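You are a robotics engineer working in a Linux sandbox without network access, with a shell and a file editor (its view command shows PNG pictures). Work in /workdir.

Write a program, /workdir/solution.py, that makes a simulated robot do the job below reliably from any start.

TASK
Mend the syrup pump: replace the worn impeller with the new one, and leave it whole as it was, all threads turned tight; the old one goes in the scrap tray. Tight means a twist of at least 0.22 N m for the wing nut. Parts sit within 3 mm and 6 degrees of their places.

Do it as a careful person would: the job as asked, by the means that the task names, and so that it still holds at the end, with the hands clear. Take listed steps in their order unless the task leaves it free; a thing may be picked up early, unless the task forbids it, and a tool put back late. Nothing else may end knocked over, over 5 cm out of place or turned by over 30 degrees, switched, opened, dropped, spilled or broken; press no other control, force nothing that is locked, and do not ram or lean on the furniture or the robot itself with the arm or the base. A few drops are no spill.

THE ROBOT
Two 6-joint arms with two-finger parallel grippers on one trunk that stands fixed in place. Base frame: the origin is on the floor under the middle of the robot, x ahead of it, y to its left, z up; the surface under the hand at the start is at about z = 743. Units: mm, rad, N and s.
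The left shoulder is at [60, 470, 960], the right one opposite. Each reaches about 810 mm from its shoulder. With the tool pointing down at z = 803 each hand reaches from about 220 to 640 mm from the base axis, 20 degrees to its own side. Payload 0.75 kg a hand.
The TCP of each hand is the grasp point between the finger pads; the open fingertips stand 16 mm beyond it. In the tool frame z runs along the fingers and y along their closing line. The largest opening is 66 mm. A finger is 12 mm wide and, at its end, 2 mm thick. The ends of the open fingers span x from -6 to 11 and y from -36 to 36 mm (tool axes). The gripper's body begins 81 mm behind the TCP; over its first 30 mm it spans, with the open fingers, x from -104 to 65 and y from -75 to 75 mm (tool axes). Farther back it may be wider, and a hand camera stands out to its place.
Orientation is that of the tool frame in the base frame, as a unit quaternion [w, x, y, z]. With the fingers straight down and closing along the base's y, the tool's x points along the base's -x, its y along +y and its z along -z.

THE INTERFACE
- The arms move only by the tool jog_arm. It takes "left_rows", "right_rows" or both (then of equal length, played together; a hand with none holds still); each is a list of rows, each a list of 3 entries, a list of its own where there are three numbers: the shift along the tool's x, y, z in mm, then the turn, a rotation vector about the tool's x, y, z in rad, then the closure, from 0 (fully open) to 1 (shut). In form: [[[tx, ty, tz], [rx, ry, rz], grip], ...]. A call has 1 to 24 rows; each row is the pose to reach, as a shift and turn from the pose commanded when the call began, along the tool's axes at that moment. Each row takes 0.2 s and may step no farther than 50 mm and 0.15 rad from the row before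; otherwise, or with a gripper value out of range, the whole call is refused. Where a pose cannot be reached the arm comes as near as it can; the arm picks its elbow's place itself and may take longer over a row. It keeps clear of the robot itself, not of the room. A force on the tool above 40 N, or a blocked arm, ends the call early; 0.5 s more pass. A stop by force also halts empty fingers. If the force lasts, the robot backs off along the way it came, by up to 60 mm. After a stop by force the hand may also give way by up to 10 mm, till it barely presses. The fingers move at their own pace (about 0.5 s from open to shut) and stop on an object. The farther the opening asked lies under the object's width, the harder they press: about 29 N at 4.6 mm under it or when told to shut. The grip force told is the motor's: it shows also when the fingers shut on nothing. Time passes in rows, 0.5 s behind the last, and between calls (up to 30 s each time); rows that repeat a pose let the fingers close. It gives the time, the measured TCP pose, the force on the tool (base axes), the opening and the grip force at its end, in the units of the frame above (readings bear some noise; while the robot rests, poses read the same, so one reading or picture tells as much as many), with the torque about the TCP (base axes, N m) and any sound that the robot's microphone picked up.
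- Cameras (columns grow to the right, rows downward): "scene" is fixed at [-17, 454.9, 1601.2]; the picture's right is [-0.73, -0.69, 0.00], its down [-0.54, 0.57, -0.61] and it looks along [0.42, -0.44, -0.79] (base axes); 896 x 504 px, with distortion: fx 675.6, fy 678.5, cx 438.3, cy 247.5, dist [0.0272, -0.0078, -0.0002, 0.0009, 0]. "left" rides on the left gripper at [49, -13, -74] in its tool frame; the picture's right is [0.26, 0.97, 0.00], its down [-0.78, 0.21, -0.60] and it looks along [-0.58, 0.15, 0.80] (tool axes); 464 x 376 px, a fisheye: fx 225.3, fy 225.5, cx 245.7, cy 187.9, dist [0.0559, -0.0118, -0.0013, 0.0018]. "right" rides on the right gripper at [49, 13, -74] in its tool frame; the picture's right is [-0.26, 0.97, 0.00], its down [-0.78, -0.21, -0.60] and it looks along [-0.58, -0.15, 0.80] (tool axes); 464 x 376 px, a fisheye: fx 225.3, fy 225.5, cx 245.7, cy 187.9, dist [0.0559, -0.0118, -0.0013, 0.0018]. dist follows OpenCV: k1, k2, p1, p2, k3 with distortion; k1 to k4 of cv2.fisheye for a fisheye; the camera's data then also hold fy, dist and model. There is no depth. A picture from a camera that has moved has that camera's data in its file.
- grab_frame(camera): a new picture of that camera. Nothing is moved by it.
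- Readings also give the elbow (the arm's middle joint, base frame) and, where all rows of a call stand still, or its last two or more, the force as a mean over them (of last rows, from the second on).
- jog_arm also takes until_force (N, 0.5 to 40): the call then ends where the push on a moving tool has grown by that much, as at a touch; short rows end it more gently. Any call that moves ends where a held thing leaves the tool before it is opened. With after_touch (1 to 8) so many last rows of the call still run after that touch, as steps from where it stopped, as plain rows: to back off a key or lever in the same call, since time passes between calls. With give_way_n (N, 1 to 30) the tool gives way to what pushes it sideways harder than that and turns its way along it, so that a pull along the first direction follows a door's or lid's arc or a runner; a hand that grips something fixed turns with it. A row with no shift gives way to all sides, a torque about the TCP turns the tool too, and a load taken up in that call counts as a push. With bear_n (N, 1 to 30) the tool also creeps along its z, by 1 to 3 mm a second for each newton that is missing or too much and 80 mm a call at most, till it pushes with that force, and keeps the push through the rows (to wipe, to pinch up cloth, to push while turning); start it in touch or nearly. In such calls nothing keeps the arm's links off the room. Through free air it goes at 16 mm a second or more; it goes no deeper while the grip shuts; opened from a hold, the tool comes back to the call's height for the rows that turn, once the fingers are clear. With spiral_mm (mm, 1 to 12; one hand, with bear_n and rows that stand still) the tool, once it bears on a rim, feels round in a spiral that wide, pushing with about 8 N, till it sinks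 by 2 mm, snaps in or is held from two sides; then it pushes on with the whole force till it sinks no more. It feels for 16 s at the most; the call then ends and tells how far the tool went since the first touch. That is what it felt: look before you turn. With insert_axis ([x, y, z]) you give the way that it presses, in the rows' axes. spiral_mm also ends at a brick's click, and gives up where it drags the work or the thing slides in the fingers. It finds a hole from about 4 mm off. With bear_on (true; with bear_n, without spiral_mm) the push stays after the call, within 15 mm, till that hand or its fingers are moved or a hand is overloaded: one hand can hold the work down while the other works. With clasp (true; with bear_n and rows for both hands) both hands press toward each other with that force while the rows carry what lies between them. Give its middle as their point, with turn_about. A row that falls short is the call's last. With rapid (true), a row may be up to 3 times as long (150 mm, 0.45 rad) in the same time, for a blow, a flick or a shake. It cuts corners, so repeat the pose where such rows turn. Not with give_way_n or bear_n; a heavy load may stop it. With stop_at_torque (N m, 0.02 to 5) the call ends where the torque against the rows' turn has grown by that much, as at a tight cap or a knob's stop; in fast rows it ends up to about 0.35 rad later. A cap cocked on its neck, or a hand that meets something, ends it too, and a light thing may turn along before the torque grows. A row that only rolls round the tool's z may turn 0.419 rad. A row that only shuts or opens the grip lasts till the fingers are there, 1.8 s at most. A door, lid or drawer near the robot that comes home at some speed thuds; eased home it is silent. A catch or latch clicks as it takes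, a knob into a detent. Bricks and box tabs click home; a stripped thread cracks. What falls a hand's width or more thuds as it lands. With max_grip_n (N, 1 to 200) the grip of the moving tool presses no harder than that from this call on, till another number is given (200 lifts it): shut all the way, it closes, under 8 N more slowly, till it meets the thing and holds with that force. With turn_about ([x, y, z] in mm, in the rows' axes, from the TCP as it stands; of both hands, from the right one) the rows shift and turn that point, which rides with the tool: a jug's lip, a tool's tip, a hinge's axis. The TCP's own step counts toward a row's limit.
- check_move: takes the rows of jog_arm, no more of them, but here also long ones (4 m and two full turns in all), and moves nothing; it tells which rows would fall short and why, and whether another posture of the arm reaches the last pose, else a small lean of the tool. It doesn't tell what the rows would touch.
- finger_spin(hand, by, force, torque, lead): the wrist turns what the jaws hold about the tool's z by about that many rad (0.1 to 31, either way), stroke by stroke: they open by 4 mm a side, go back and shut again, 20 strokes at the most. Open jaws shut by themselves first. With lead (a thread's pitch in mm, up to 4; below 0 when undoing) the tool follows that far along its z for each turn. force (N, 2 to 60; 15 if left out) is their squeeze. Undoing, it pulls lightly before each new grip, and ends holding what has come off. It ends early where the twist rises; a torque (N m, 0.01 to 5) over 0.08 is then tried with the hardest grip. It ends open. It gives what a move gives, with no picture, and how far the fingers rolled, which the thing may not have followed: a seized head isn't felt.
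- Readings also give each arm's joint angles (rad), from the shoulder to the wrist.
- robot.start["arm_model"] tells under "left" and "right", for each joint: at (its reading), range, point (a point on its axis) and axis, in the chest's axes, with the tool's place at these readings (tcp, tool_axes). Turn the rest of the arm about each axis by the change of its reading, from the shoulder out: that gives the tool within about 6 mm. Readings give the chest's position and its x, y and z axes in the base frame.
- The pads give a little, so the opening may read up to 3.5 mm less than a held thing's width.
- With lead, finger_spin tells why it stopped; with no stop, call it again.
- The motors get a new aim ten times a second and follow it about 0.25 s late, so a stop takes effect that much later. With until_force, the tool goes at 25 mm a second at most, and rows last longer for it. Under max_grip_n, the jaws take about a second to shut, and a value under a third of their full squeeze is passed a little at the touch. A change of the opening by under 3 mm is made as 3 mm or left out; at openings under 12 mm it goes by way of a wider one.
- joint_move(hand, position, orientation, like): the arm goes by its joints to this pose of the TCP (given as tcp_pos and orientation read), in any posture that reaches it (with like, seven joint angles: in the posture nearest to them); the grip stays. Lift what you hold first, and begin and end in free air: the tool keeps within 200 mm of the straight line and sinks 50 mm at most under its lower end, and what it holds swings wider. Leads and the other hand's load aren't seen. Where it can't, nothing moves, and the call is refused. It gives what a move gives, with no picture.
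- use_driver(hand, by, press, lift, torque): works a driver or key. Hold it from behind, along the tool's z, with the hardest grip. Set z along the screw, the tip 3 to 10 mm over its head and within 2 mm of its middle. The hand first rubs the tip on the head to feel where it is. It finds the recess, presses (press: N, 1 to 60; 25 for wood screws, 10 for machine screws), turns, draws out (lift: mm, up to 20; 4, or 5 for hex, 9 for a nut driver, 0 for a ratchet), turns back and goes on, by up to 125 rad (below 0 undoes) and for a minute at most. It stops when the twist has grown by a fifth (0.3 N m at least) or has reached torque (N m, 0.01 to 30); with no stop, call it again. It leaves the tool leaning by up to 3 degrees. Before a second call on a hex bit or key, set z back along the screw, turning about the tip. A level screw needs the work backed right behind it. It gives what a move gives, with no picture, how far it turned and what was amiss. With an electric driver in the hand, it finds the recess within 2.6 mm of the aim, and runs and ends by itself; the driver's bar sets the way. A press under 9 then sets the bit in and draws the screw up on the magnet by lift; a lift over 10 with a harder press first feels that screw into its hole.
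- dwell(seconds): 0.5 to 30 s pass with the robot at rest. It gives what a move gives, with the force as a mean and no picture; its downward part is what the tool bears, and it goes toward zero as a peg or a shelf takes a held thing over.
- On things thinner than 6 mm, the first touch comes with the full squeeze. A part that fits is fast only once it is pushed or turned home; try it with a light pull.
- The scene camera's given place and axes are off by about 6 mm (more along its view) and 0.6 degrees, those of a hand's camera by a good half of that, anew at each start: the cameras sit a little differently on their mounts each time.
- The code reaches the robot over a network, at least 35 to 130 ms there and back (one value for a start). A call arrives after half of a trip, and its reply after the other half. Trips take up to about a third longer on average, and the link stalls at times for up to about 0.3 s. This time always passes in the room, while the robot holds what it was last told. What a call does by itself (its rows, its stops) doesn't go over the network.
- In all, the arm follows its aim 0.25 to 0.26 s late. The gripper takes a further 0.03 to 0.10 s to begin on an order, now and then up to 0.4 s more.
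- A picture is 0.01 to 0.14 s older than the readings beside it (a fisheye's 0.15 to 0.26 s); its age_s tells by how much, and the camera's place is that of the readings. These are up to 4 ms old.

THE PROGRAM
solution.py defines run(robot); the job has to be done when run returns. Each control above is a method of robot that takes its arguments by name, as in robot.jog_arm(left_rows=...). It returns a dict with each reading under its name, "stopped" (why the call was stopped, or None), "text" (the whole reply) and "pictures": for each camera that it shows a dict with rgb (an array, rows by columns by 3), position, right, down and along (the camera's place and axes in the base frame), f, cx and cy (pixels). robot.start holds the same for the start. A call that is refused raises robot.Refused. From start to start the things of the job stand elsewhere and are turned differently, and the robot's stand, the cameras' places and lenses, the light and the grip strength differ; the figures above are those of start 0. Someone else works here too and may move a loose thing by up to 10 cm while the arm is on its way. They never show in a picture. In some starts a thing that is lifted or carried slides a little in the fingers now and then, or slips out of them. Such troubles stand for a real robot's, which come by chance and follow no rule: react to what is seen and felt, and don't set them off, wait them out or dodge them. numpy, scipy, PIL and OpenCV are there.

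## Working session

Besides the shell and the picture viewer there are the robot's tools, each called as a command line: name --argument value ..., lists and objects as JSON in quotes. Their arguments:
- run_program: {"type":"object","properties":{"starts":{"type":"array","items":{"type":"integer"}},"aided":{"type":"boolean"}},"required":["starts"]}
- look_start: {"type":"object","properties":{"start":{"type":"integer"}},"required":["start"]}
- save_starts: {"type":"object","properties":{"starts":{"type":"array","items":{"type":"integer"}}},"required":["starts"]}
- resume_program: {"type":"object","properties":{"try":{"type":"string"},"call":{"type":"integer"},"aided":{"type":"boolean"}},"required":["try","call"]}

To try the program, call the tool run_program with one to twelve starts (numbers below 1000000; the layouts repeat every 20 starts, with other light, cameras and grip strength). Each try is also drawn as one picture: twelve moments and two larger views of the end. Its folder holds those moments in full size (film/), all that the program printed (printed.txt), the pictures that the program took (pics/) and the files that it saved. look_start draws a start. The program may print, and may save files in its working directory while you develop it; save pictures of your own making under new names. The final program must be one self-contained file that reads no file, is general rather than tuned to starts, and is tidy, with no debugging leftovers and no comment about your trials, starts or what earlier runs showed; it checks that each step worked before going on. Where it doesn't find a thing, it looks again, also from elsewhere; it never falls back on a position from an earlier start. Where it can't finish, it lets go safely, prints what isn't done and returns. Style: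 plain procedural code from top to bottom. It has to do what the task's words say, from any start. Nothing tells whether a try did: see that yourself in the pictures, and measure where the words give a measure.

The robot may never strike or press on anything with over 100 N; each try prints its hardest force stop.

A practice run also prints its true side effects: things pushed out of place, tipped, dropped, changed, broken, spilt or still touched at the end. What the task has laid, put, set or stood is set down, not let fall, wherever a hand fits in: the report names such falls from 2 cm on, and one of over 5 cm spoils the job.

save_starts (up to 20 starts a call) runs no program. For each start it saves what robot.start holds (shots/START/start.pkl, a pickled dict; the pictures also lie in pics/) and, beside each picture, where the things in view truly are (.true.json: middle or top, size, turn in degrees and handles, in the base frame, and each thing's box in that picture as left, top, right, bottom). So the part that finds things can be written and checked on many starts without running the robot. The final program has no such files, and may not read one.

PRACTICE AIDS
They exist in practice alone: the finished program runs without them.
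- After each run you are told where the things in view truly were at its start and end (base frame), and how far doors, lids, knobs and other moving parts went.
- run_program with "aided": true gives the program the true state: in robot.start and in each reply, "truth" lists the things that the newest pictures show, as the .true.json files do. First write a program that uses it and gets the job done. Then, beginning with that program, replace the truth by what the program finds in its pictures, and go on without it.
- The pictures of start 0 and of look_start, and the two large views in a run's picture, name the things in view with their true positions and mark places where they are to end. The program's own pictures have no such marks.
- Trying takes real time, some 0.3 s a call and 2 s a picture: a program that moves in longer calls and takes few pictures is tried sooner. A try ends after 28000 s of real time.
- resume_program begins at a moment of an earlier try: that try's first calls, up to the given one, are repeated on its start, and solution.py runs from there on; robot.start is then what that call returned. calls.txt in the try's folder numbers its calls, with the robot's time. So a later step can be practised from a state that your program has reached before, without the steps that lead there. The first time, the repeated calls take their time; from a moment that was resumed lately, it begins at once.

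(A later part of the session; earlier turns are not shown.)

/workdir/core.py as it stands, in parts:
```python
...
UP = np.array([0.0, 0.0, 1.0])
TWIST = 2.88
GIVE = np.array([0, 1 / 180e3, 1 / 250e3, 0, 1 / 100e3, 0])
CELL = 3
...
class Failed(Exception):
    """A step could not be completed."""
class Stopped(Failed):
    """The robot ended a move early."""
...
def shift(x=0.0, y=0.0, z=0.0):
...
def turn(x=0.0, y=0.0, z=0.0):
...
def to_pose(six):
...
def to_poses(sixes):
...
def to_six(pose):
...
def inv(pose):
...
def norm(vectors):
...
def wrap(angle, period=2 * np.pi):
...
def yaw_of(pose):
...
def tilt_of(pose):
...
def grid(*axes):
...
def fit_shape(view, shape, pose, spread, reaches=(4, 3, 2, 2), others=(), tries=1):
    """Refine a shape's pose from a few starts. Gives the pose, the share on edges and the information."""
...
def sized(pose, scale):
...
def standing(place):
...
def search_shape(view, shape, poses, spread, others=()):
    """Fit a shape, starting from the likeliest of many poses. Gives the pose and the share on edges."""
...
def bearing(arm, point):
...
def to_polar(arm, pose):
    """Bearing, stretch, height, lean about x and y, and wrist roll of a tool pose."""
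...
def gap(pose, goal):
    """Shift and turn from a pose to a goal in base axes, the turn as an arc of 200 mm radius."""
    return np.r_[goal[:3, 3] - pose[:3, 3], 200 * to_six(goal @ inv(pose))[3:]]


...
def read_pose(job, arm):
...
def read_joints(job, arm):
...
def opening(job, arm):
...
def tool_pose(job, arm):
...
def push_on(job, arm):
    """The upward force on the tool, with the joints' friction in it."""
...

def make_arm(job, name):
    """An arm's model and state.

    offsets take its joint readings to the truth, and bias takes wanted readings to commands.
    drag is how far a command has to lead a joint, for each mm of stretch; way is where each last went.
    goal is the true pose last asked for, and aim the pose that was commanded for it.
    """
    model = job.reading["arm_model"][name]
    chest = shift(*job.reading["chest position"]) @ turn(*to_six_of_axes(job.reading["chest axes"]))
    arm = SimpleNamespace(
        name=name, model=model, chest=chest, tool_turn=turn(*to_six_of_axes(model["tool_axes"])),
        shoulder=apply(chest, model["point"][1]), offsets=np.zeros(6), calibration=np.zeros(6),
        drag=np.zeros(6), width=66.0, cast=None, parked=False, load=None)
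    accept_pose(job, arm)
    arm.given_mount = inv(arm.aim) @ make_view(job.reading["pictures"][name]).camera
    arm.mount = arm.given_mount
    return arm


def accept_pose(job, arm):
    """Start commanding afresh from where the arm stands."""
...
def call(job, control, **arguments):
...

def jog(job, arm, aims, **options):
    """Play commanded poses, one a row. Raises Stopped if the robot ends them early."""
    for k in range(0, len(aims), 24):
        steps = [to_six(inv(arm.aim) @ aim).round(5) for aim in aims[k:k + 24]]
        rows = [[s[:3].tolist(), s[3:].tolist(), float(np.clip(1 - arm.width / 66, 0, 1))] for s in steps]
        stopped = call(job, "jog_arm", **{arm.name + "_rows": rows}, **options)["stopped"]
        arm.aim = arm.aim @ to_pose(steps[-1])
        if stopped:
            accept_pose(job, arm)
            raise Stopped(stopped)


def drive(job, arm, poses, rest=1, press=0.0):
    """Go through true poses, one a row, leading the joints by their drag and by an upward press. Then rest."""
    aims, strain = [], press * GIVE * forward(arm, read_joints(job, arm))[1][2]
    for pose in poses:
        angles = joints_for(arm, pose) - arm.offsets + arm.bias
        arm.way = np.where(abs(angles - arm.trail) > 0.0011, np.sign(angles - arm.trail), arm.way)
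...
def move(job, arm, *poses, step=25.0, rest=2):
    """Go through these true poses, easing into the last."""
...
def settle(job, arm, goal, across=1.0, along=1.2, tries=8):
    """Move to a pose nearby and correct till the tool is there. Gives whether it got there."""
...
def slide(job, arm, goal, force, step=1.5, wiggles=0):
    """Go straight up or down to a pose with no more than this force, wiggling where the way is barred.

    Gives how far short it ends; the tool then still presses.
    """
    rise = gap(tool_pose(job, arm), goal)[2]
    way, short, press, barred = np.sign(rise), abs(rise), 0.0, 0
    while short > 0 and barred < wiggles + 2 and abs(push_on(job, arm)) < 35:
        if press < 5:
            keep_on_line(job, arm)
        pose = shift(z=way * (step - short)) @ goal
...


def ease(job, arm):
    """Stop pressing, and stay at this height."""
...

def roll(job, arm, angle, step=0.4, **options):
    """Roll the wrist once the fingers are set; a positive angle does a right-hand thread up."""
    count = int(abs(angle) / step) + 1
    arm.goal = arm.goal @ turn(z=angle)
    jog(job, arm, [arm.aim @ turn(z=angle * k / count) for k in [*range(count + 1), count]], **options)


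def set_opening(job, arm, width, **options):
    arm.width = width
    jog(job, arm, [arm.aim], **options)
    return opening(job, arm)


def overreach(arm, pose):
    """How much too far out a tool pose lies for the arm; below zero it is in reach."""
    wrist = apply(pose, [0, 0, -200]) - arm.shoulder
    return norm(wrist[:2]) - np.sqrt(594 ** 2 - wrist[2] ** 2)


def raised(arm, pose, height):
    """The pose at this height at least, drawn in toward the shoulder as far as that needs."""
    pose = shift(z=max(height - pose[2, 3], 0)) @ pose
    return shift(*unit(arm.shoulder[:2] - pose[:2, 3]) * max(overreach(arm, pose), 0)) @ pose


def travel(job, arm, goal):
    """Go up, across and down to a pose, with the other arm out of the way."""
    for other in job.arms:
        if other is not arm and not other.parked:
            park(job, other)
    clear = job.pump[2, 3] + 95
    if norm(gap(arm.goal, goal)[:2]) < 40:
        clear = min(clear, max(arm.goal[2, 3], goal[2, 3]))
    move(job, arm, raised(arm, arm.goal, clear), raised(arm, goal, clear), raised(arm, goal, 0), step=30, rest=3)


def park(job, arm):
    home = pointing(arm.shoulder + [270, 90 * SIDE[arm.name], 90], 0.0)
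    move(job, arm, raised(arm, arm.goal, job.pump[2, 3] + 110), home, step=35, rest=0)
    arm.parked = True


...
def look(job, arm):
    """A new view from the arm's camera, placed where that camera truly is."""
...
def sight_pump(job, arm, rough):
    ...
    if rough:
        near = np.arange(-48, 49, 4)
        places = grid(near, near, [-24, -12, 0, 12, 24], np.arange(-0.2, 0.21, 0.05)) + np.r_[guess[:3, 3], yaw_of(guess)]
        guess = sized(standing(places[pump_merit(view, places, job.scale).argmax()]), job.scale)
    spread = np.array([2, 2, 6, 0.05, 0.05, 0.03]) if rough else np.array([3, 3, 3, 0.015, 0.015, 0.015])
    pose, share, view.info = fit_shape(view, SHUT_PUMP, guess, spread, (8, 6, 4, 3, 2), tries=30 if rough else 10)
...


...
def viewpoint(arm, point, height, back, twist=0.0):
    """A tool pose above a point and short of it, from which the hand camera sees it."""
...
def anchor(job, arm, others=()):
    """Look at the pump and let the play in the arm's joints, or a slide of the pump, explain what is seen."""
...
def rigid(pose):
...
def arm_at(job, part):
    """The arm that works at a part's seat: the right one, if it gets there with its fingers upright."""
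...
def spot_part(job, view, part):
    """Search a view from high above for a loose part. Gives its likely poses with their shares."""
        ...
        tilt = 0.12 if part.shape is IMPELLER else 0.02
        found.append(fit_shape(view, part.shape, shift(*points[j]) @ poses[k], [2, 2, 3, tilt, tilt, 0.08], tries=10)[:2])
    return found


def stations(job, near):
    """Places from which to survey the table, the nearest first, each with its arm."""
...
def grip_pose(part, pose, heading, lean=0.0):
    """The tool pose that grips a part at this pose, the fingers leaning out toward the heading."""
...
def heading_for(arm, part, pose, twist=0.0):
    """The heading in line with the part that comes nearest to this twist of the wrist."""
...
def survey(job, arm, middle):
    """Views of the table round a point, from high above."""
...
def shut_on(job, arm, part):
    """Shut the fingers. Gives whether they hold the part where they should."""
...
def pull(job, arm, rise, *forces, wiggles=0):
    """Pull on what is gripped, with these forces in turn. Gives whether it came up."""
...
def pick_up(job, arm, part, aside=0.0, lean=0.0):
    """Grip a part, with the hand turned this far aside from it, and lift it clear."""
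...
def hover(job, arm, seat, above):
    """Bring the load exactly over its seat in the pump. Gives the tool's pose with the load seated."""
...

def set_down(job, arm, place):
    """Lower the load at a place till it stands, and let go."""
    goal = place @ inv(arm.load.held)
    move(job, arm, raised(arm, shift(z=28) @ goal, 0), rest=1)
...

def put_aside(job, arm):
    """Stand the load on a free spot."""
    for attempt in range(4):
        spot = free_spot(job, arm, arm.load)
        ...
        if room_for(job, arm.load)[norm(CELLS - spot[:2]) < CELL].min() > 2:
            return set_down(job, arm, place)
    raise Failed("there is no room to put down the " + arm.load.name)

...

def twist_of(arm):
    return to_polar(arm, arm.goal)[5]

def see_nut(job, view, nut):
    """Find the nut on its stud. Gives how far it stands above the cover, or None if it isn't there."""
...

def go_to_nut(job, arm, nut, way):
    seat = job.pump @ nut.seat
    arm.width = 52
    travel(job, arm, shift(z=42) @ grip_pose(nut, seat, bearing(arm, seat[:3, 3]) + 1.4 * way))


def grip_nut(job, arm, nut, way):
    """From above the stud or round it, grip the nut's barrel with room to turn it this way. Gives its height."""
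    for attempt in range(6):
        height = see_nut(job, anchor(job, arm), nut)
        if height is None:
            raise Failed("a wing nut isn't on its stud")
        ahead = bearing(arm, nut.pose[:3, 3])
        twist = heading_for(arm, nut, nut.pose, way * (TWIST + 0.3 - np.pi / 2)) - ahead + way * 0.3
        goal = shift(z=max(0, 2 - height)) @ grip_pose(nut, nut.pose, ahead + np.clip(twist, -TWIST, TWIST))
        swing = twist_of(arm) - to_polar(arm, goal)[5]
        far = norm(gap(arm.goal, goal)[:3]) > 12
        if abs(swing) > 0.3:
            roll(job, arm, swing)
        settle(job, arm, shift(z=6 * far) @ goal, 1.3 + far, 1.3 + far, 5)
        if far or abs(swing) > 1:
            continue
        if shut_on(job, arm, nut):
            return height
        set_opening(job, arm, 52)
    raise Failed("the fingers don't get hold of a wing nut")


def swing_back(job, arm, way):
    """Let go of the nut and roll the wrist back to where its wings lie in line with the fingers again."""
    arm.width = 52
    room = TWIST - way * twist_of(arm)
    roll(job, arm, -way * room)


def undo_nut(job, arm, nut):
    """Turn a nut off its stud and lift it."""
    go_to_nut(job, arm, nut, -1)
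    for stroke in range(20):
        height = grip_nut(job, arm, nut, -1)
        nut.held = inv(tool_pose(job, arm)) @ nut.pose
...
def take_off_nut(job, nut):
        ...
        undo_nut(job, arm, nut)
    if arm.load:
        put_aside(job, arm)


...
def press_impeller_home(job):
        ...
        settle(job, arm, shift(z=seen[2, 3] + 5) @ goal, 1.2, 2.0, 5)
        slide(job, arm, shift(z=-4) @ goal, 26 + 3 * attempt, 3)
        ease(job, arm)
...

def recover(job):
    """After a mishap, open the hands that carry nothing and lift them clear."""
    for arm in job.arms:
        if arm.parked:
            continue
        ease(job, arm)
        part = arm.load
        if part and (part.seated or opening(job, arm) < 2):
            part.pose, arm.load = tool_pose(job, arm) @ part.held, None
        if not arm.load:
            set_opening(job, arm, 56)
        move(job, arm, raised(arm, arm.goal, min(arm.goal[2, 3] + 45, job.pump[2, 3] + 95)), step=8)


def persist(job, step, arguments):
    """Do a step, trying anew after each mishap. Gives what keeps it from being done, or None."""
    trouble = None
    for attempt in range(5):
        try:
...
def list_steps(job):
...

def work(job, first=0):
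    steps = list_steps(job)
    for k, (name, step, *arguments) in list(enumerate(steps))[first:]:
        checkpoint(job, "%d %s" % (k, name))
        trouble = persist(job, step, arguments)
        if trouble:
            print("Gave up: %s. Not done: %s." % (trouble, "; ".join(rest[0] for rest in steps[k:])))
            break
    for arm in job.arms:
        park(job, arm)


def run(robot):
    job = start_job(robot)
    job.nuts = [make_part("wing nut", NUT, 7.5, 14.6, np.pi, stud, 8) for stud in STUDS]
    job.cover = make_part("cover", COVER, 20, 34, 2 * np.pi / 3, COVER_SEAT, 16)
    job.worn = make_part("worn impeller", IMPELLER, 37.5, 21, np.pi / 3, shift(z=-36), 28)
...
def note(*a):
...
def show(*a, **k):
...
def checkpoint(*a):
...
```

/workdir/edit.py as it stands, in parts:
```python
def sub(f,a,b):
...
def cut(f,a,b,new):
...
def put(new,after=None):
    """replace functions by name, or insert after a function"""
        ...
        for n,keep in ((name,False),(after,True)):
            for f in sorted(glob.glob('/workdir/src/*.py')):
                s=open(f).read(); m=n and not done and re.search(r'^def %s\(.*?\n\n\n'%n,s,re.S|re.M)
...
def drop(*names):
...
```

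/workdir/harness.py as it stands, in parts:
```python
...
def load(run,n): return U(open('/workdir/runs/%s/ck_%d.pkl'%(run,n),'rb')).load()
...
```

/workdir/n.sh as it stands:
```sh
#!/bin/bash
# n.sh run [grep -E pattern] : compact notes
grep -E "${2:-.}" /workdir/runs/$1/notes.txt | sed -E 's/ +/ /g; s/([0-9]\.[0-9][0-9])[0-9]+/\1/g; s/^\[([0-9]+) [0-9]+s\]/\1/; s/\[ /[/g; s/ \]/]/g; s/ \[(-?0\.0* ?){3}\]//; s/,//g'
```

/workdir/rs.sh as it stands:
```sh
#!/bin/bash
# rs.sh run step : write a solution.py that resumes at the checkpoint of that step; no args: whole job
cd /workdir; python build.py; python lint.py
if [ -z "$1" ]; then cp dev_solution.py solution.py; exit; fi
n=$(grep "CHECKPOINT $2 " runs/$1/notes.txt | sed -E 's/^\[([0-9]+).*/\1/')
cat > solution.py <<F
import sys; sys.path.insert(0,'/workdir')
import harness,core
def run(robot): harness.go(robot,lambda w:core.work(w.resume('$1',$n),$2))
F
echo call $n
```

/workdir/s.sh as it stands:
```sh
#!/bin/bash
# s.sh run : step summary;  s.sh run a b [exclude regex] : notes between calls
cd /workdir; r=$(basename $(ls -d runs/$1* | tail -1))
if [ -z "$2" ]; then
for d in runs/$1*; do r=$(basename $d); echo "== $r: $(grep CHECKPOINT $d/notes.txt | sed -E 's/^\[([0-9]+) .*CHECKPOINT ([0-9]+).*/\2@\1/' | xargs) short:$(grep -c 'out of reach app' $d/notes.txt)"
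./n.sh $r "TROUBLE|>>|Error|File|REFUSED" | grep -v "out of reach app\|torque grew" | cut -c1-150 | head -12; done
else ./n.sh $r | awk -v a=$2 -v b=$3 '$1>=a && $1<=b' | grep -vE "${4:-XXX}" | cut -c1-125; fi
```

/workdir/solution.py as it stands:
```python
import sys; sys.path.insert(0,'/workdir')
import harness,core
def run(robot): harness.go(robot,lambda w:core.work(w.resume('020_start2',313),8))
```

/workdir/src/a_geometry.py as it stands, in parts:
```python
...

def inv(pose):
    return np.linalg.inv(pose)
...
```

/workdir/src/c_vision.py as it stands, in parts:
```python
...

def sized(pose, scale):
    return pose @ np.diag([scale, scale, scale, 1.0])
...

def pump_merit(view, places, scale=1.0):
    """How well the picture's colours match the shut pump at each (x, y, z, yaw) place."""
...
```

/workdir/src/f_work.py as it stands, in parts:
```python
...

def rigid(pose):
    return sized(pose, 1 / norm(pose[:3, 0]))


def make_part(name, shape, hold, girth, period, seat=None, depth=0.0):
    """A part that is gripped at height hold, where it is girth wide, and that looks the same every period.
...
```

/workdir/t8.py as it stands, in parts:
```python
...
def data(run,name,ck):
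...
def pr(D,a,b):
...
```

View /workdir/tmp/a.png

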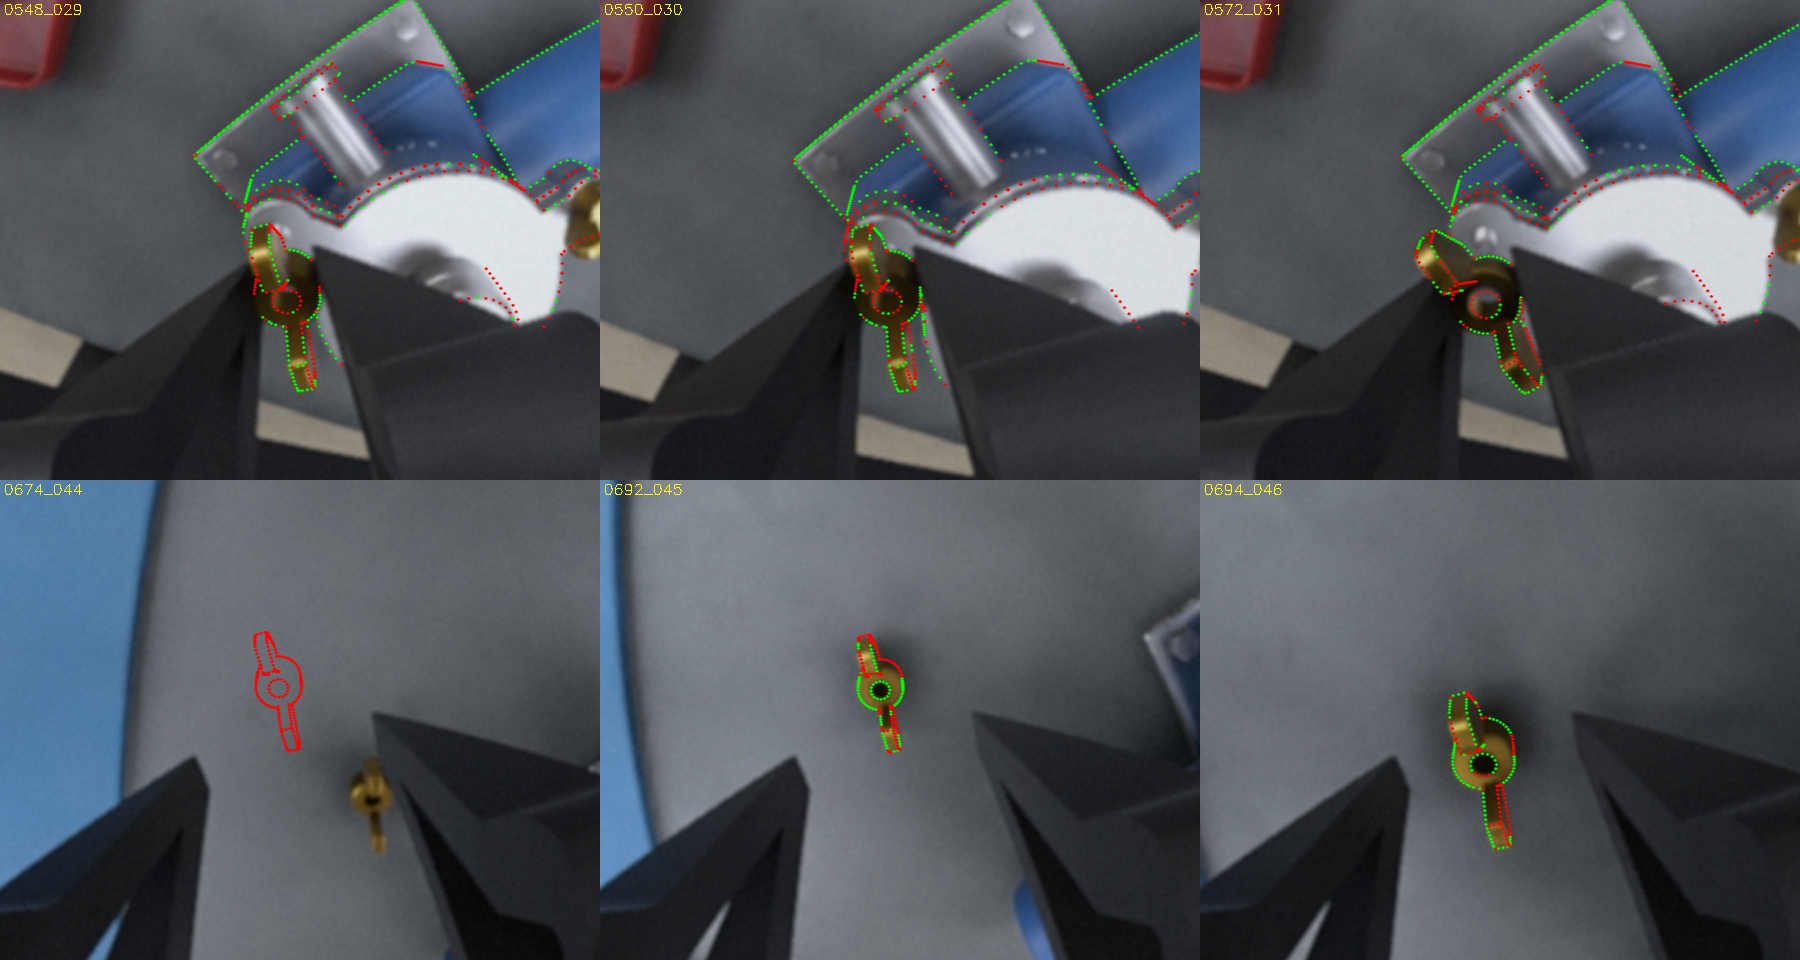

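```bash
cd /workdir && ./s.sh 021 790 803 "anchor" | cut -c1-130; python - <<'E'
from t8 import *
D=data('021_start2','right',('020_start2',313))
pr(D,792,801)
L=pickle.load(open('runs/021_start2/log.pkl','rb'))
for i in (797,798,799,800): 
    n,k,r=L[i-313]; print(i,n,r.get('time_s'),[round(x[1][2],2) for x in k.get('right_rows',[])],[x[2] for x in k.get('right_rows',[])][:1],{a:b for a,b in k.items() if 'rows' not in a})
print(L[528-313][2]['stopped'])
import glob
for f in sorted(glob.glob('runs/0[12]*/log.pkl')):
    L=pickle.load(open(f,'rb'))
    for i,(n,k,r) in enumerate(L):
        for a in r:
            if 'out of reach' in a: print(f,i,len(k.get('right_rows',k.get('left_rows',[]))),round(r['time_s']-[x[2]['time_s'] for x in L[:i] if 'time_s' in x[2]][-1],1),r[a][:150])
E
```

```text
790 nut 0.93 0.72 [0.11 -0.18 1.38 0. -0. 1.48]
792 settle 2 [0.9 -0.7 -0.4 -0.4 -0.1 -0.]
793 shut wing nut 12.90 29.20
794 slow [-0.2 0.18 0.02] 12.90 -3.02
795 slow [0.03 -0.22 0.15] 12.90 11.44
796 slow [-0.1 0.14 0.25] 13.30 8.14
797 slow [0.34 -0.06 0.38] 13.30 20.31
798 slow [0.12 -0.27 0.54] 13.70 36.23
799 >> jog_arm {'right hand out of reach approached as far as the arm can': "row 1 (row 1: the arm can't take that pose from 
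800 nut 0.99 0.61 [-0.17 0.56 -0.34 -0.00 0.00 1.62]
801 >> jog_arm {'right hand out of reach approached as far as the arm can': 'row 3 (row 3: joint 6 at its end (1 is at the sh
802 >> jog_arm {'right hand out of reach approached as far as the arm can': 'row 1 (row 1: joint 6 at its end (1 is at the sh
803 >> jog_arm {'right hand out of reach approached as far as the arm can': 'row 1 (row 1: joint 6 at its end (1 is at the sh
792 [  942   384  1723    12  1030 -1042] [-1 13  4  3 -4 -8] [-2  0  4] [-0.07  0.27  0.05]
793 [  941   384  1723    12  1030 -1044] [ 0 13  4  3 -4 -6] [-2  1  1] [-0.02  0.18  0.07]
794 [ 939  384 1723    7 1025 -147] [ 2 14  3  8  2 -3] [ 2 -2  2] [0.03 0.27 0.02]
795 [ 935  384 1723    7 1026  738] [ 6 14  3  9  1 11] [-2 -3  4] [-0.16 -0.15  0.15]
796 [ 935  384 1726    3 1031 1641] [ 6 14  0 13 -5  8] [-3 -2  8] [0.06 0.16 0.25]
797 [ 941  384 1726    5 1025 2529] [ 0 13  1 11  0 20] [-6 -2  1] [ 0.15 -0.31  0.38]
798 [ 941  384 1726    5 1025 2759] [ 0 13  1 11  0 36] [-6 -1  2] [-0.15 -0.26  0.54]
799 [ 941  384 1726    7 1026 2731] [    0    13     1     8    -1 -5695] [-1  1 -1] [-0.05 -0.25  0.1 ]
801 [ 935  384 1726   16 1019 3035] [    6    13     1    -1     7 -4224] [ 3 -1  3] [-0.09  0.26  0.24]
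797 jog_arm 1300.5 [-0.0, 0.07, 0.15, 0.23, 0.3, 0.38, 0.45, 0.53, 0.6, 0.68, 0.75, 0.82, 0.9, 0.9] [1.0] {'stop_at_torque': 0.25}
798 jog_arm 1302.6 [0.0, 0.06, 0.12, 0.18, 0.25, 0.25] [1.0] {'stop_at_torque': 0.25}
799 jog_arm 1304.4 [-0.0, -0.38, -0.77, -1.15, -1.54, -1.92, -2.3, -2.69, -3.07, 2.83, 2.44, 2.06, 1.68, 1.29, 0.91, 0.52, 0.52] [0.21212121212121215] {}
800 grab_frame None [] [] {'camera': 'right'}
stopped in row 8 (right hand): the torque grew by the amount asked; the commanded pose is now the measured one
runs/018_start9/log.pkl 9 9 2.1 row 6 (row 6: joint 6 at its end (1 is at the shoulder); short by 22.0 mm and 0.035 rad)
runs/021_start2/log.pkl 486 17 1.8 row 1 (row 1: the arm can't take that pose from this posture; short by 0.0 mm and 0.07 rad)
runs/021_start2/log.pkl 488 7 1.5 row 3 (row 3: joint 6 at its end (1 is at the shoulder); short by 3.0 mm and 0.367 rad)
runs/021_start2/log.pkl 489 15 0.8 row 1 (row 1: joint 6 at its end (1 is at the shoulder); short by 2.0 mm and 0.14 rad)
runs/021_start2/log.pkl 490 12 0.8 row 1 (row 1: joint 6 at its end (1 is at the shoulder); short by 1.0 mm and 0.122 rad)
runs/021_start2/log.pkl 491 12 0.7 row 1 (row 1: joint 6 at its end (1 is at the shoulder); short by 2.0 mm and 0.122 rad)
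runs/021_start2/log.pkl 492 12 0.8 row 1 (row 1: joint 6 at its end (1 is at the shoulder); short by 1.0 mm and 0.122 rad)
runs/021_start2/log.pkl 493 12 0.8 row 1 (row 1: joint 6 at its end (1 is at the shoulder); short by 1.0 mm and 0.122 rad)
runs/021_start2/log.pkl 495 15 1.1 row 1 (row 1: joint 6 at its end (1 is at the shoulder); short by 1.0 mm and 0.14 rad)
runs/021_start2/log.pkl 496 12 0.8 row 1 (row 1: joint 6 at its end (1 is at the shoulder); short by 2.0 mm and 0.122 rad)
runs/021_start2/log.pkl 497 11 0.8 row 1 (row 1: joint 6 at its end (1 is at the shoulder); short by 2.0 mm and 0.14 rad)
runs/021_start2/log.pkl 498 11 0.7 row 1 (row 1: joint 6 at its end (1 is at the shoulder); short by 1.0 mm and 0.14 rad)
runs/021_start2/log.pkl 499 11 0.8 row 1 (row 1: joint 6 at its end (1 is at the shoulder); short by 1.0 mm and 0.14 rad)
runs/021_start2/log.pkl 501 1 1.8 row 1 (row 1: the arm can't take that pose from this posture; short by 0.0 mm and 0.07 rad)
runs/021_start2/log.pkl 503 15 1.1 row 1 (row 1: joint 6 at its end (1 is at the shoulder); short by 5.0 mm and 0.052 rad)
runs/021_start2/log.pkl 504 11 0.7 row 1 (row 1: joint 6 at its end (1 is at the shoulder); short by 3.0 mm and 0.122 rad)
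runs/021_start2/log.pkl 505 11 0.8 row 1 (row 1: joint 6 at its end (1 is at the shoulder); short by 2.0 mm and 0.122 rad)
runs/021_start2/log.pkl 506 11 0.8 row 1 (row 1: joint 6 at its end (1 is at the shoulder); short by 4.0 mm and 0.122 rad)
runs/021_start2/log.pkl 507 11 0.7 row 1 (row 1: joint 6 at its end (1 is at the shoulder); short by 5.0 mm and 0.122 rad)
runs/021_start2/log.pkl 509 1 2.2 row 1 (row 1: the arm can't take that pose from this posture; short by 0.0 mm and 0.07 rad)
runs/021_start2/log.pkl 511 14 1.1 row 1 (row 1: joint 6 at its end (1 is at the shoulder); short by 4.0 mm and 0.052 rad)
runs/021_start2/log.pkl 512 11 0.8 row 1 (row 1: joint 6 at its end (1 is at the shoulder); short by 5.0 mm and 0.14 rad)
runs/021_start2/log.pkl 513 11 0.7 row 1 (row 1: joint 6 at its end (1 is at the shoulder); short by 7.0 mm and 0.14 rad)
runs/021_start2/log.pkl 514 11 0.8 row 1 (row 1: joint 6 at its end (1 is at the shoulder); short by 9.0 mm and 0.14 rad)
runs/021_start2/log.pkl 515 12 0.7 row 1 (row 1: joint 6 at its end (1 is at the shoulder); short by 7.0 mm and 0.122 rad)
runs/021_start2/log.pkl 517 1 1.8 row 1 (row 1: joint 6 at its end (1 is at the shoulder); short by 0.0 mm and 0.052 rad)
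runs/021_start2/log.pkl 519 16 2.6 row 1 (row 1: joint 6 at its end (1 is at the shoulder); short by 11.0 mm and 0.087 rad)
runs/021_start2/log.pkl 520 13 0.8 row 1 (row 1: joint 6 at its end (1 is at the shoulder); short by 8.0 mm and 0.122 rad)
runs/021_start2/log.pkl 521 13 0.7 row 1 (row 1: joint 6 at its end (1 is at the shoulder); short by 8.0 mm and 0.122 rad)
runs/021_start2/log.pkl 522 13 0.8 row 1 (row 1: joint 6 at its end (1 is at the shoulder); short by 7.0 mm and 0.14 rad)
runs/021_start2/log.pkl 523 14 0.8 row 1 (row 1: joint 6 at its end (1 is at the shoulder); short by 4.0 mm and 0.122 rad)
runs/021_start2/log.pkl 525 1 1.9 row 1 (row 1: joint 6 at its end (1 is at the shoulder); short by 0.0 mm and 0.052 rad)
runs/021_start2/log.pkl 527 18 1.0 row 1 (row 1: joint 6 at its end (1 is at the shoulder); short by 4.0 mm and 0.052 rad)
runs/021_start2/log.pkl 528 15 0.8 row 1 (row 1: joint 6 at its end (1 is at the shoulder); short by 5.0 mm and 0.122 rad)
runs/021_start2/log.pkl 529 15 0.8 row 1 (row 1: joint 6 at its end (1 is at the shoulder); short by 4.0 mm and 0.122 rad)
runs/021_start2/log.pkl 530 14 0.7 row 1 (row 1: joint 6 at its end (1 is at the shoulder); short by 5.0 mm and 0.14 rad)
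runs/021_start2/log.pkl 531 14 0.8 row 1 (row 1: joint 6 at its end (1 is at the shoulder); short by 6.0 mm and 0.122 rad)
runs/021_start2/log.pkl 533 1 1.8 row 1 (row 1: joint 6 at its end (1 is at the shoulder); short by 0.0 mm and 0.052 rad)
runs/021_start2/log.pkl 536 8 1.2 row 3 (row 3: joint 6 at its end (1 is at the shoulder); short by 4.0 mm and 0.052 rad)
runs/021_start2/log.pkl 540 22 1.0 row 2 (row 2: joint 6 at its end (1 is at the shoulder); short by 7.0 mm and 0.105 rad)
runs/021_start2/log.pkl 541 12 0.8 row 1 (row 1: joint 6 at its end (1 is at the shoulder); short by 10.0 mm and 0.122 rad)
runs/021_start2/log.pkl 542 11 0.8 row 1 (row 1: joint 6 at its end (1 is at the shoulder); short by 10.0 mm and 0.14 rad)
runs/021_start2/log.pkl 543 10 0.7 row 1 (row 1: joint 6 at its end (1 is at the shoulder); short by 12.0 mm and 0.14 rad)
runs/021_start2/log.pkl 544 9 0.8 row 1 (row 1: joint 6 at its end (1 is at the shoulder); short by 13.0 mm and 0.122 rad)
runs/021_start2/log.pkl 546 11 1.2 row 1 (row 1: joint 6 at its end (1 is at the shoulder); short by 13.0 mm and 0.14 rad)
runs/021_start2/log.pkl 547 9 0.7 row 1 (row 1: joint 6 at its end (1 is at the shoulder); short by 11.0 mm and 0.122 rad)
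runs/021_start2/log.pkl 548 10 0.8 row 1 (row 1: joint 6 at its end (1 is at the shoulder); short by 12.0 mm and 0.105 rad)
runs/021_start2/log.pkl 549 11 0.8 row 1 (row 1: joint 6 at its end (1 is at the shoulder); short by 13.0 mm and 0.122 rad)
runs/021_start2/log.pkl 550 12 0.7 row 1 (row 1: joint 6 at its end (1 is at the shoulder); short by 11.0 mm and 0.14 rad)
runs/021_start2/log.pkl 555 8 1.6 row 5 (row 5: joint 6 at its end (1 is at the shoulder); short by 10.0 mm and 0.017 rad)
runs/021_start2/log.pkl 556 18 0.9 row 2 (row 2: joint 6 at its end (1 is at the shoulder); short by 3.0 mm and 0.087 rad)
runs/021_start2/log.pkl 558 3 1.3 row 2 (row 2: joint 6 at its end (1 is at the shoulder); short by 1.0 mm and 0.349 rad)
runs/021_start2/log.pkl 559 16 0.8 row 1 (row 1: joint 6 at its end (1 is at the shoulder); short by 11.0 mm and 0.122 rad)
runs/021_start2/log.pkl 560 9 0.7 row 1 (row 1: joint 6 at its end (1 is at the shoulder); short by 18.0 mm and 0.14 rad)
runs/021_start2/log.pkl 561 10 0.8 row 1 (row 1: joint 6 at its end (1 is at the shoulder); short by 18.0 mm and 0.122 rad)
runs/021_start2/log.pkl 562 11 0.9 row 1 (row 1: joint 6 at its end (1 is at the shoulder); short by 16.0 mm and 0.087 rad)
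runs/021_start2/log.pkl 563 12 0.8 row 1 (row 1: joint 6 at its end (1 is at the shoulder); short by 19.0 mm and 0.14 rad)
runs/021_start2/log.pkl 565 17 1.0 row 1 (row 1: joint 6 at its end (1 is at the shoulder); short by 15.0 mm and 0.14 rad)
runs/021_start2/log.pkl 566 14 0.8 row 1 (row 1: joint 6 at its end (1 is at the shoulder); short by 10.0 mm and 0.122 rad)
runs/021_start2/log.pkl 567 14 0.8 row 1 (row 1: joint 6 at its end (1 is at the shoulder); short by 8.0 mm and 0.105 rad)
runs/021_start2/log.pkl 568 14 0.8 row 1 (row 1: joint 6 at its end (1 is at the shoulder); short by 8.0 mm and 0.122 rad)
runs/021_start2/log.pkl 569 14 0.7 row 1 (row 1: joint 6 at its end (1 is at the shoulder); short by 9.0 mm and 0.14 rad)
runs/021_start2/log.pkl 578 4 1.5 row 3 (row 3: joint 6 at its end (1 is at the shoulder); short by 2.0 mm and 0.14 rad)
runs/021_start2/log.pkl 579 22 0.8 row 1 (row 1: joint 6 at its end (1 is at the shoulder); short by 13.0 mm and 0.14 rad)
runs/021_start2/log.pkl 580 11 0.8 row 1 (row 1: joint 6 at its end (1 is at the shoulder); short by 11.0 mm and 0.07 rad)
runs/021_start2/log.pkl 581 9 0.7 row 1 (row 1: joint 6 at its end (1 is at the shoulder); short by 17.0 mm and 0.122 rad)
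runs/021_start2/log.pkl 582 10 0.8 row 1 (row 1: joint 6 at its end (1 is at the shoulder); short by 4.0 mm and 0.122 rad)
runs/021_start2/log.pkl 583 12 0.8 row 1 (row 1: joint 6 at its end (1 is at the shoulder); short by 7.0 mm and 0.122 rad)
runs/021_start2/log.pkl 585 18 1.1 row 1 (row 1: joint 6 at its end (1 is at the shoulder); short by 10.0 mm and 0.105 rad)
runs/021_start2/log.pkl 586 13 0.7 row 1 (row 1: joint 6 at its end (1 is at the shoulder); short by 13.0 mm and 0.087 rad)
runs/021_start2/log.pkl 587 11 0.8 row 1 (row 1: joint 6 at its end (1 is at the shoulder); short by 11.0 mm and 0.07 rad)
runs/021_start2/log.pkl 588 9 0.8 row 1 (row 1: joint 6 at its end (1 is at the shoulder); short by 30.0 mm and 0.14 rad)
runs/021_start2/log.pkl 589 10 0.9 row 1 (row 1: joint 6 at its end (1 is at the shoulder); short by 31.0 mm and 0.105 rad)
runs/021_start2/log.pkl 593 14 1.5 row 3 (row 3: joint 6 at its end (1 is at the shoulder); short by 11.0 mm and 0.035 rad)
runs/021_start2/log.pkl 594 11 0.7 row 1 (row 1: joint 6 at its end (1 is at the shoulder); short by 21.0 mm and 0.105 rad)
runs/021_start2/log.pkl 595 12 0.8 row 1 (row 1: joint 6 at its end (1 is at the shoulder); short by 17.0 mm and 0.122 rad)
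runs/021_start2/log.pkl 596 12 0.7 row 1 (row 1: joint 6 at its end (1 is at the shoulder); short by 25.0 mm and 0.14 rad)
runs/021_start2/log.pkl 597 11 0.8 row 1 (row 1: joint 6 at its end (1 is at the shoulder); short by 23.0 mm and 0.14 rad)
runs/021_start2/log.pkl 607 24 2.8 row 11 (row 11: joint 6 at its end (1 is at the shoulder); short by 8.0 mm and 0.035 rad)
```

```bash
cd /workdir && python - <<'E'
from t8 import *
D=data('021_start2','right',('020_start2',313))
pr(D,530,535); pr(D,667,673)
E
tail -25 runs/021_start2/*.txt | grep -v "^\[" | grep -iE "nut|moved|went" | head -8 | cut -c1-300; ls runs/021_start2 | xargs
```

```text
530 [ 726  435 1641    9 1052 1981] [-2 -1  1  5  0 30] [3 0 0] [-0.32  0.12  0.39]
531 [ 726  435 1641   10 1052 1991] [-2 -1  1  4  0 45] [-3 -1  1] [-0.25 -0.15  0.64]
532 [ 724  435 1641   17 1051 2037] [ 0 -1  1 -3  1 -1] [-3  1 -1] [ 0.02 -0.19  0.01]
534 [ 724  391 1600   14 1143 2037] [  0 -23  -7   0   6  -2] [ 1  0 -5] [ 0.06 -0.25 -0.01]
535 [ 380  492 1758   38  883   35] [  2  12   6 -10  -5   7] [1 0 4] [-0.04  0.3   0.03]
667 [ 878  703 1162    5 1286 2087] [ 0 -1  1  3  1 29] [-1  0  3] [ 0.15 -0.26  0.45]
668 [ 880  703 1162    3 1288 2105] [-2 -1  1  5 -1 36] [-2 -1  4] [ 0.21 -0.23  0.54]
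669 [ 880  703 1162    3 1288 2108] [-2 -1  1  5 -1 33] [0 0 0] [0.02 0.13 0.  ]
671 [ 880  682 1100    3 1381 2140] [ -2 -31   2   5  -2   0] [ 5  0 -4] [-0.1  -0.18 -0.02]
672 [ 450  164 2316   33  642   93] [  1  18   4 -19   1  12] [2 0 4] [-0.02  0.28  0.07]
673 [ 450  164 2316   33  642   93] [  1  18   4 -19   1  12] [ 1 -1  4] [-0.06  0.33  0.06]
calls.txt ck_313.pkl ck_355.pkl ck_389.pkl ck_405.pkl ck_444.pkl ck_534.pkl ck_671.pkl film film.png log.pkl notes.txt ov pics printed.txt solution.pytail: option used in invalid context -- 2
```

```bash
cd /workdir && python - <<'E'
from edit import *
sub('a_geometry','TWIST = 2.88\n','TIGHT = 0.45\n')
put('''
def jog(job, arm, aims, **options):
    """Play commanded poses, one a row. Raises Stopped if the robot ends them early."""
    for k in range(0, len(aims), 24):
        steps = [to_six(inv(arm.aim) @ aim).round(5) for aim in aims[k:k + 24]]
        rows = [[s[:3].tolist(), s[3:].tolist(), float(np.clip(1 - arm.width / 66, 0, 1))] for s in steps]
        reply = call(job, "jog_arm", **{arm.name + "_rows": rows}, **options)
        arm.aim = arm.aim @ to_pose(steps[-1])
        if reply["stopped"] or "out of reach" in reply["text"]:
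            accept_pose(job, arm)
            raise Stopped(reply["stopped"] or "the %s arm fell short" % arm.name)


def twist_on(job, arm):
    """The torque with which the work resists being done up, with the wrist's friction in it."""
    return job.reading[arm.name + "_ft_torque"][2]
''')
s=open('src/d_motion.py').read()
import re
m=re.search(r'^def twist_on.*?\n\n\n',s,re.S|re.M); body=m[0]; s=s.replace(body,''); s=s.replace('def make_arm',body+'def make_arm'); open('src/d_motion.py','w').write(s)
sub('d_motion','abs(push_on(job, arm)) < 35','abs(push_on(job, arm)) < 33')
put('''
def roll(job, arm, angle, step=0.4, **options):
    """Roll the wrist; a positive angle does a right-hand thread up."""
    count = int(abs(angle) / step) + 1
    arm.goal = arm.goal @ turn(z=angle)
    jog(job, arm, [arm.aim @ turn(z=angle * k / count) for k in [*range(1, count + 1), count]], **options)


def see_part(job, view, part):
    """Update a part's pose from a close view. Gives whether it is still about there."""
    if part.seated:
        part.pose = job.pump @ part.seat
        return True
    tilt = 0.004 if tilt_of(rigid(part.pose)) < 0.06 else 0.04
    start = part.pose if tilt > 0.01 else sized(standing([*part.pose[:3, 3], yaw_of(part.pose)]), job.scale)
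    near = np.arange(-12, 12.1, 1.5)
    nudges = to_poses(grid(near, near, [-4, 0, 4], [0], [0], np.arange(-3, 4) * 1.5 / part.radius))
    fits = [fit_shape(view, part.shape, start, [2.5, 2.5, 3, tilt, tilt, 0.08], (8, 6, 4, 3, 2), tries=12)[:2],
            search_shape(view, part.shape, start @ nudges, [1.5, 1.5, 3, tilt, tilt, 0.05])]
    pose, share = max(fits, key=lambda fit: fit[1])
    note("see", part.name, fits[0][1], fits[1][1], to_six(inv(part.pose) @ pose))
    show(view, [(part.shape, pose)])
    if share > 0.37:
        part.pose = pose
    return share > 0.37


def find_part(job, part):
    """Search the table for a loose part, outward from where it was last. A doubtful find gets a closer look."""
    last = part.pose
    for arm, middle in stations(job, last[:3, 3]):
        found = [fit for view in survey(job, arm, middle) for fit in spot_part(job, view, part)]
        pose, share = max(found, key=lambda fit: fit[1], default=(None, 0))
        note("find", part.name, [(f[0][:3, 3].round(), round(float(f[1]), 2)) for f in found])
        if share < 0.27:
            continue
        turned = yaw_of(pose) - yaw_of(last)
        part.pose = pose @ turn(z=wrap(turned, part.period) - turned)
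        if share > 0.5:
            return
        travel(job, arm, viewpoint(arm, pose[:3, 3], part.hold + 65, 20))
        if see_part(job, look(job, arm), part):
            return
    part.pose = last
    raise Failed("the %s is nowhere to be seen" % part.name)
''')
cut('g_nuts','def go_to_nut',None,'''def go_to_nut(job, arm, nut, way):
    seat = job.pump @ nut.seat
    arm.width = 52
    travel(job, arm, shift(z=42) @ grip_pose(nut, seat, bearing(arm, seat[:3, 3]) + 1.4 * way))


def line_up(job, arm, nut, way, slack=0.2):
    """Roll the open fingers about in line with the wings, with most room to turn this way. Gives the grip's pose."""
    limit, ahead = twist_limit(arm), bearing(arm, nut.pose[:3, 3])
    twist = heading_for(arm, nut, nut.pose, way * (limit + slack - np.pi / 2)) - ahead + way * 0.3
    goal = grip_pose(nut, nut.pose, ahead + np.clip(twist, -limit, limit))
    swing = to_polar(arm, arm.goal)[5] - to_polar(arm, goal)[5]
    if abs(swing) > 0.3:
        roll(job, arm, swing)
    return goal


def grip_nut(job, arm, nut, way):
    """From above the stud or round it, grip the nut's barrel with room to turn it this way. Gives its height."""
    for attempt in range(6):
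        height = see_nut(job, anchor(job, arm), nut)
        if height is None:
            raise Failed("a wing nut doesn't show on its stud")
        before = arm.goal
        goal = shift(z=max(0, 2 - height)) @ line_up(job, arm, nut, way, min(0.3 + 0.06 * attempt, 0.42))
        far = norm(gap(before, goal)[:3]) > 12
        settle(job, arm, shift(z=6 * far) @ goal, 1.3 + far, 1.3 + far, 5)
        if far or abs(gap(before, goal)[5]) > 200:
            continue
        if shut_on(job, arm, nut):
            nut.held = inv(tool_pose(job, arm)) @ nut.pose
            return height
        set_opening(job, arm, 52)
    raise Failed("the fingers don't get hold of a wing nut")


def release_nut(job, arm, nut):
    """Take the strain off the wrist, and open the fingers wider than the wings."""
    if abs(twist_on(job, arm)) > 0.2:
        roll(job, arm, to_six(inv(arm.aim) @ read_pose(job, arm))[5])
    nut.pose, arm.load = tool_pose(job, arm) @ nut.held, None
    set_opening(job, arm, 52)


def undo_nut(job, arm, nut):
    """Turn a nut off its stud and lift it."""
    go_to_nut(job, arm, nut, -1)
    for stroke in range(20):
        height = grip_nut(job, arm, nut, -1)
        swing = room_to_roll(arm, -1)
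        roll(job, arm, -swing, 0.4 if stroke else 0.2)
        note("rolled", swing, opening(job, arm), job.reading[arm.name + "_ft_force"], job.reading[arm.name + "_ft_torque"])
        if (height + swing / 6 > 6.3 or stroke > 9) and pull(job, arm, 7, 9):
            arm.load, nut.seated = nut, False
            move(job, arm, shift(z=28) @ arm.goal, step=10)
            return
        release_nut(job, arm, nut)
        line_up(job, arm, nut, -1)
    raise Failed("a wing nut doesn't come off")


def take_off_nut(job, nut):
    arm = arm_at(job, nut)
    if nut.seated:
        undo_nut(job, arm, nut)
    if arm.load:
        put_aside(job, arm)


def sits_true(nut):
    """Whether the held nut lies on the wrist's axis, so that rolling doesn't make it wobble."""
    return tilt_of(rigid(nut.held)) > np.pi - 0.08 and norm(nut.held[:2, 3]) < 2.6 and 14 < nut.held[2, 3] < 21.5


def start_nut(job, arm, nut):
    """Set a nut on its stud and turn it till a light pull shows that the thread has taken."""
    for attempt in range(6):
        pick_up(job, arm, nut)
        stud = job.pump @ nut.seat
        yaw = bearing(arm, stud[:3, 3]) + twist_limit(arm) - 0.25 + yaw_of(turn(y=np.pi) @ nut.held)
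        goal = hover(job, arm, nut.seat @ turn(z=yaw - yaw_of(stud)), 11)
        note("true", to_six(nut.held @ turn(y=np.pi)), sits_true(nut))
        if not sits_true(nut) and attempt < 4:
            put_aside(job, arm)
            continue
        slide(job, arm, shift(z=2) @ goal, 4)
        roll(job, arm, room_to_roll(arm, 1), 0.25)
        note("start", gap(goal, tool_pose(job, arm))[:3], job.reading[arm.name + "_ft_force"], twist_on(job, arm), opening(job, arm))
        if not pull(job, arm, 8, 9):
            nut.seated = True
            release_nut(job, arm, nut)
            line_up(job, arm, nut, 1)
            return
    raise Failed("a wing nut doesn't take its thread")


def turn_till_tight(job, arm):
    """Turn the gripped nut slowly, as far as the wrist goes. Gives whether it got tight."""
    nudges = 0
    while twist_on(job, arm) < TIGHT:
        room = room_to_roll(arm, 1)
        if room < 0.03:
            return False
        try:
            if nudges:
                nudges -= 1
                roll(job, arm, 0.022)
            elif twist_on(job, arm) > 0.22:
                roll(job, arm, min(room, 0.5), 0.025, stop_at_torque=0.15)
            else:
                roll(job, arm, min(room, 1.8), 0.08, stop_at_torque=0.25)
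        except Stopped:
            nudges = 5
        note("slow", nudges, twist_on(job, arm), opening(job, arm), read_joints(job, arm)[5])
    return True


def put_on_nut(job, nut):
    arm = arm_at(job, nut)
    if nut.seated:
        go_to_nut(job, arm, nut, 1)
    else:
        start_nut(job, arm, nut)
    height, tight = np.inf, False
    for stroke in range(20):
        height = min(height, grip_nut(job, arm, nut, 1))
        if height > 2.2:
            roll(job, arm, room_to_roll(arm, 1), stop_at_torque=0.4)
        else:
            tight = turn_till_tight(job, arm)
        release_nut(job, arm, nut)
        if tight:
            height = see_nut(job, anchor(job, arm), nut)
            move(job, arm, shift(z=35) @ arm.goal, step=12)
            if height is None or height > 2:
                raise Failed("a wing nut binds before it is down")
            return
        line_up(job, arm, nut, 1)
    raise Failed("a wing nut doesn't get tight")


''')
cut('g_nuts','def twist_of','def see_nut','''def twist_limit(arm):
    return 2.95 - abs(arm.calibration[5])


def room_to_roll(arm, way):
    return twist_limit(arm) + way * to_polar(arm, arm.goal)[5]


''')
put('''
def work(job, first=0):
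    steps = list_steps(job)
    for k, (name, step, *arguments) in list(enumerate(steps))[first:]:
        checkpoint(job, "%d %s" % (k, name))
        trouble = persist(job, step, *arguments)
        if trouble:
            print("Gave up: %s. Not done: %s." % (trouble, "; ".join(rest[0] for rest in steps[k:])))
            break
    checkpoint(job, "99 end")
    for arm in job.arms:
        if arm.load:
            persist(job, unload, arm)
    for arm in job.arms:
        persist(job, park, arm)
''')
put('''
def unload(job, arm):
    if arm.load:
        put_aside(job, arm)
''','put_aside')
sub('h_job','def persist(job, step, arguments)','def persist(job, step, *arguments)')
sub('h_job','''    for arm in job.arms:
        if arm.load:
            persist(job, unload, arm)
    for arm in job.arms:
        persist(job, park, arm)
''','''    for step in (put_aside, park):
        for arm in job.arms:
            persist(job, step, arm)
''')
sub('h_job','''            print("Gave up: %s. Not done: %s." % (trouble, "; ".join(rest[0] for rest in steps[k:])))
''','''            print("Gave up: %s. Not done: %s." % (trouble, "; ".join(rest[0] for rest in steps[k:])))
            persist(job, recover)
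''')
drop('unload')
sub('f_work','''    """Stand the load on a free spot."""
''','''    """Stand the load, if there is one, on a free spot."""
    if not arm.load:
        return
''')
sub('f_work','''            return set_down(job, arm, place)
''','''            set_down(job, arm, place)
            return
''')
sub('g_nuts','''    if arm.load:
        put_aside(job, arm)
''','''    put_aside(job, arm)
''')
sub('h_job','''    if arm.load:
        put_aside(job, arm)
''','''    put_aside(job, arm)
''')
sub('h_job','26 + 3 * attempt, 3)','24 + 3 * attempt, 2.5)')
sub('d_motion','''def park(job, arm):
''','''def park(job, arm):
    if arm.parked:
        return
''')
sub('d_motion','if other is not arm and not other.parked:','if other is not arm:')
sub('e_calibrate','''        places = grid(near, near, [-24, -12, 0, 12, 24], np.arange(-0.2, 0.21, 0.05)) + np.r_[guess[:3, 3], yaw_of(guess)]
''','''        places = grid(near, near, [-24, -12, 0, 12, 24], np.arange(-0.2, 0.21, 0.05))
        places += np.r_[guess[:3, 3], yaw_of(guess)]
''')
sub('f_work','''        found.append(fit_shape(view, part.shape, shift(*points[j]) @ poses[k], [2, 2, 3, tilt, tilt, 0.08], tries=10)[:2])
''','''        start = shift(*points[j]) @ poses[k]
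        found.append(fit_shape(view, part.shape, start, [2, 2, 3, tilt, tilt, 0.08], tries=10)[:2])
''')
E
cat > build.py <<'E'
import glob,sys,re
fs=sorted(glob.glob('/workdir/src/*.py'))
src=''.join(open(f).read() for f in fs)
open('/workdir/core.py','w').write(src.rstrip()+'\n')
if 'final' in sys.argv:
    src=''.join(open(f).read() for f in fs if 'z_debug' not in f)
    src=re.sub(r'^ *(note|show|checkpoint)\(.*\n','',src,flags=re.M)
    src=src.replace('def work(job, first=0)','def work(job)').replace('list(enumerate(steps))[first:]','enumerate(steps)')
    compile(src,'s','exec'); open('/workdir/solution.py','w').write(src.rstrip()+'\n')
E
./rs.sh; cat solution.py
```

```text
unused {'VANE'}
long [] lines 1506
import sys; sys.path.insert(0,'/workdir')
import harness,core
def run(robot): harness.go(robot,core.run)
```

```bash
cd /workdir && python - <<'E'
from edit import *
put('''
def recover(job):
    """After a mishap, open the hands that carry nothing loose, and lift them clear."""
    for arm in job.arms:
        if arm.parked:
            continue
        ease(job, arm)
        part = arm.load
        if part:
            part.pose = tool_pose(job, arm) @ part.held
            if norm(gap(part.pose, job.pump @ part.seat)[:3]) < part.depth + 1 and not part.seated:
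                part.seated = opening(job, arm) < 2 or not pull(job, arm, 8, 9)
            if part.seated or opening(job, arm) < 2:
                arm.load = None
        if not arm.load:
            set_opening(job, arm, 56)
        move(job, arm, raised(arm, arm.goal, min(arm.goal[2, 3] + 45, job.pump[2, 3] + 95)), step=8)
''')
sub('d_motion','200 * to_six(goal @ inv(pose))[3:]]','200 * to_six(rigid(goal @ inv(pose)))[3:]]')
s=open('src/f_work.py').read(); b='def rigid(pose):\n    return sized(pose, 1 / norm(pose[:3, 0]))\n\n\n'; assert b in s; open('src/f_work.py','w').write(s.replace(b,''))
s=open('src/c_vision.py').read(); i=s.index('def sized'); j=s.index('def pump_merit'); b2=s[i:j]; open('src/c_vision.py','w').write(s[:i]+s[j:])
sub('a_geometry','def inv(pose)',b2+b+'def inv(pose)')
E
./rs.sh
```

```text
unused {'VANE'}
long [] lines 1510
```

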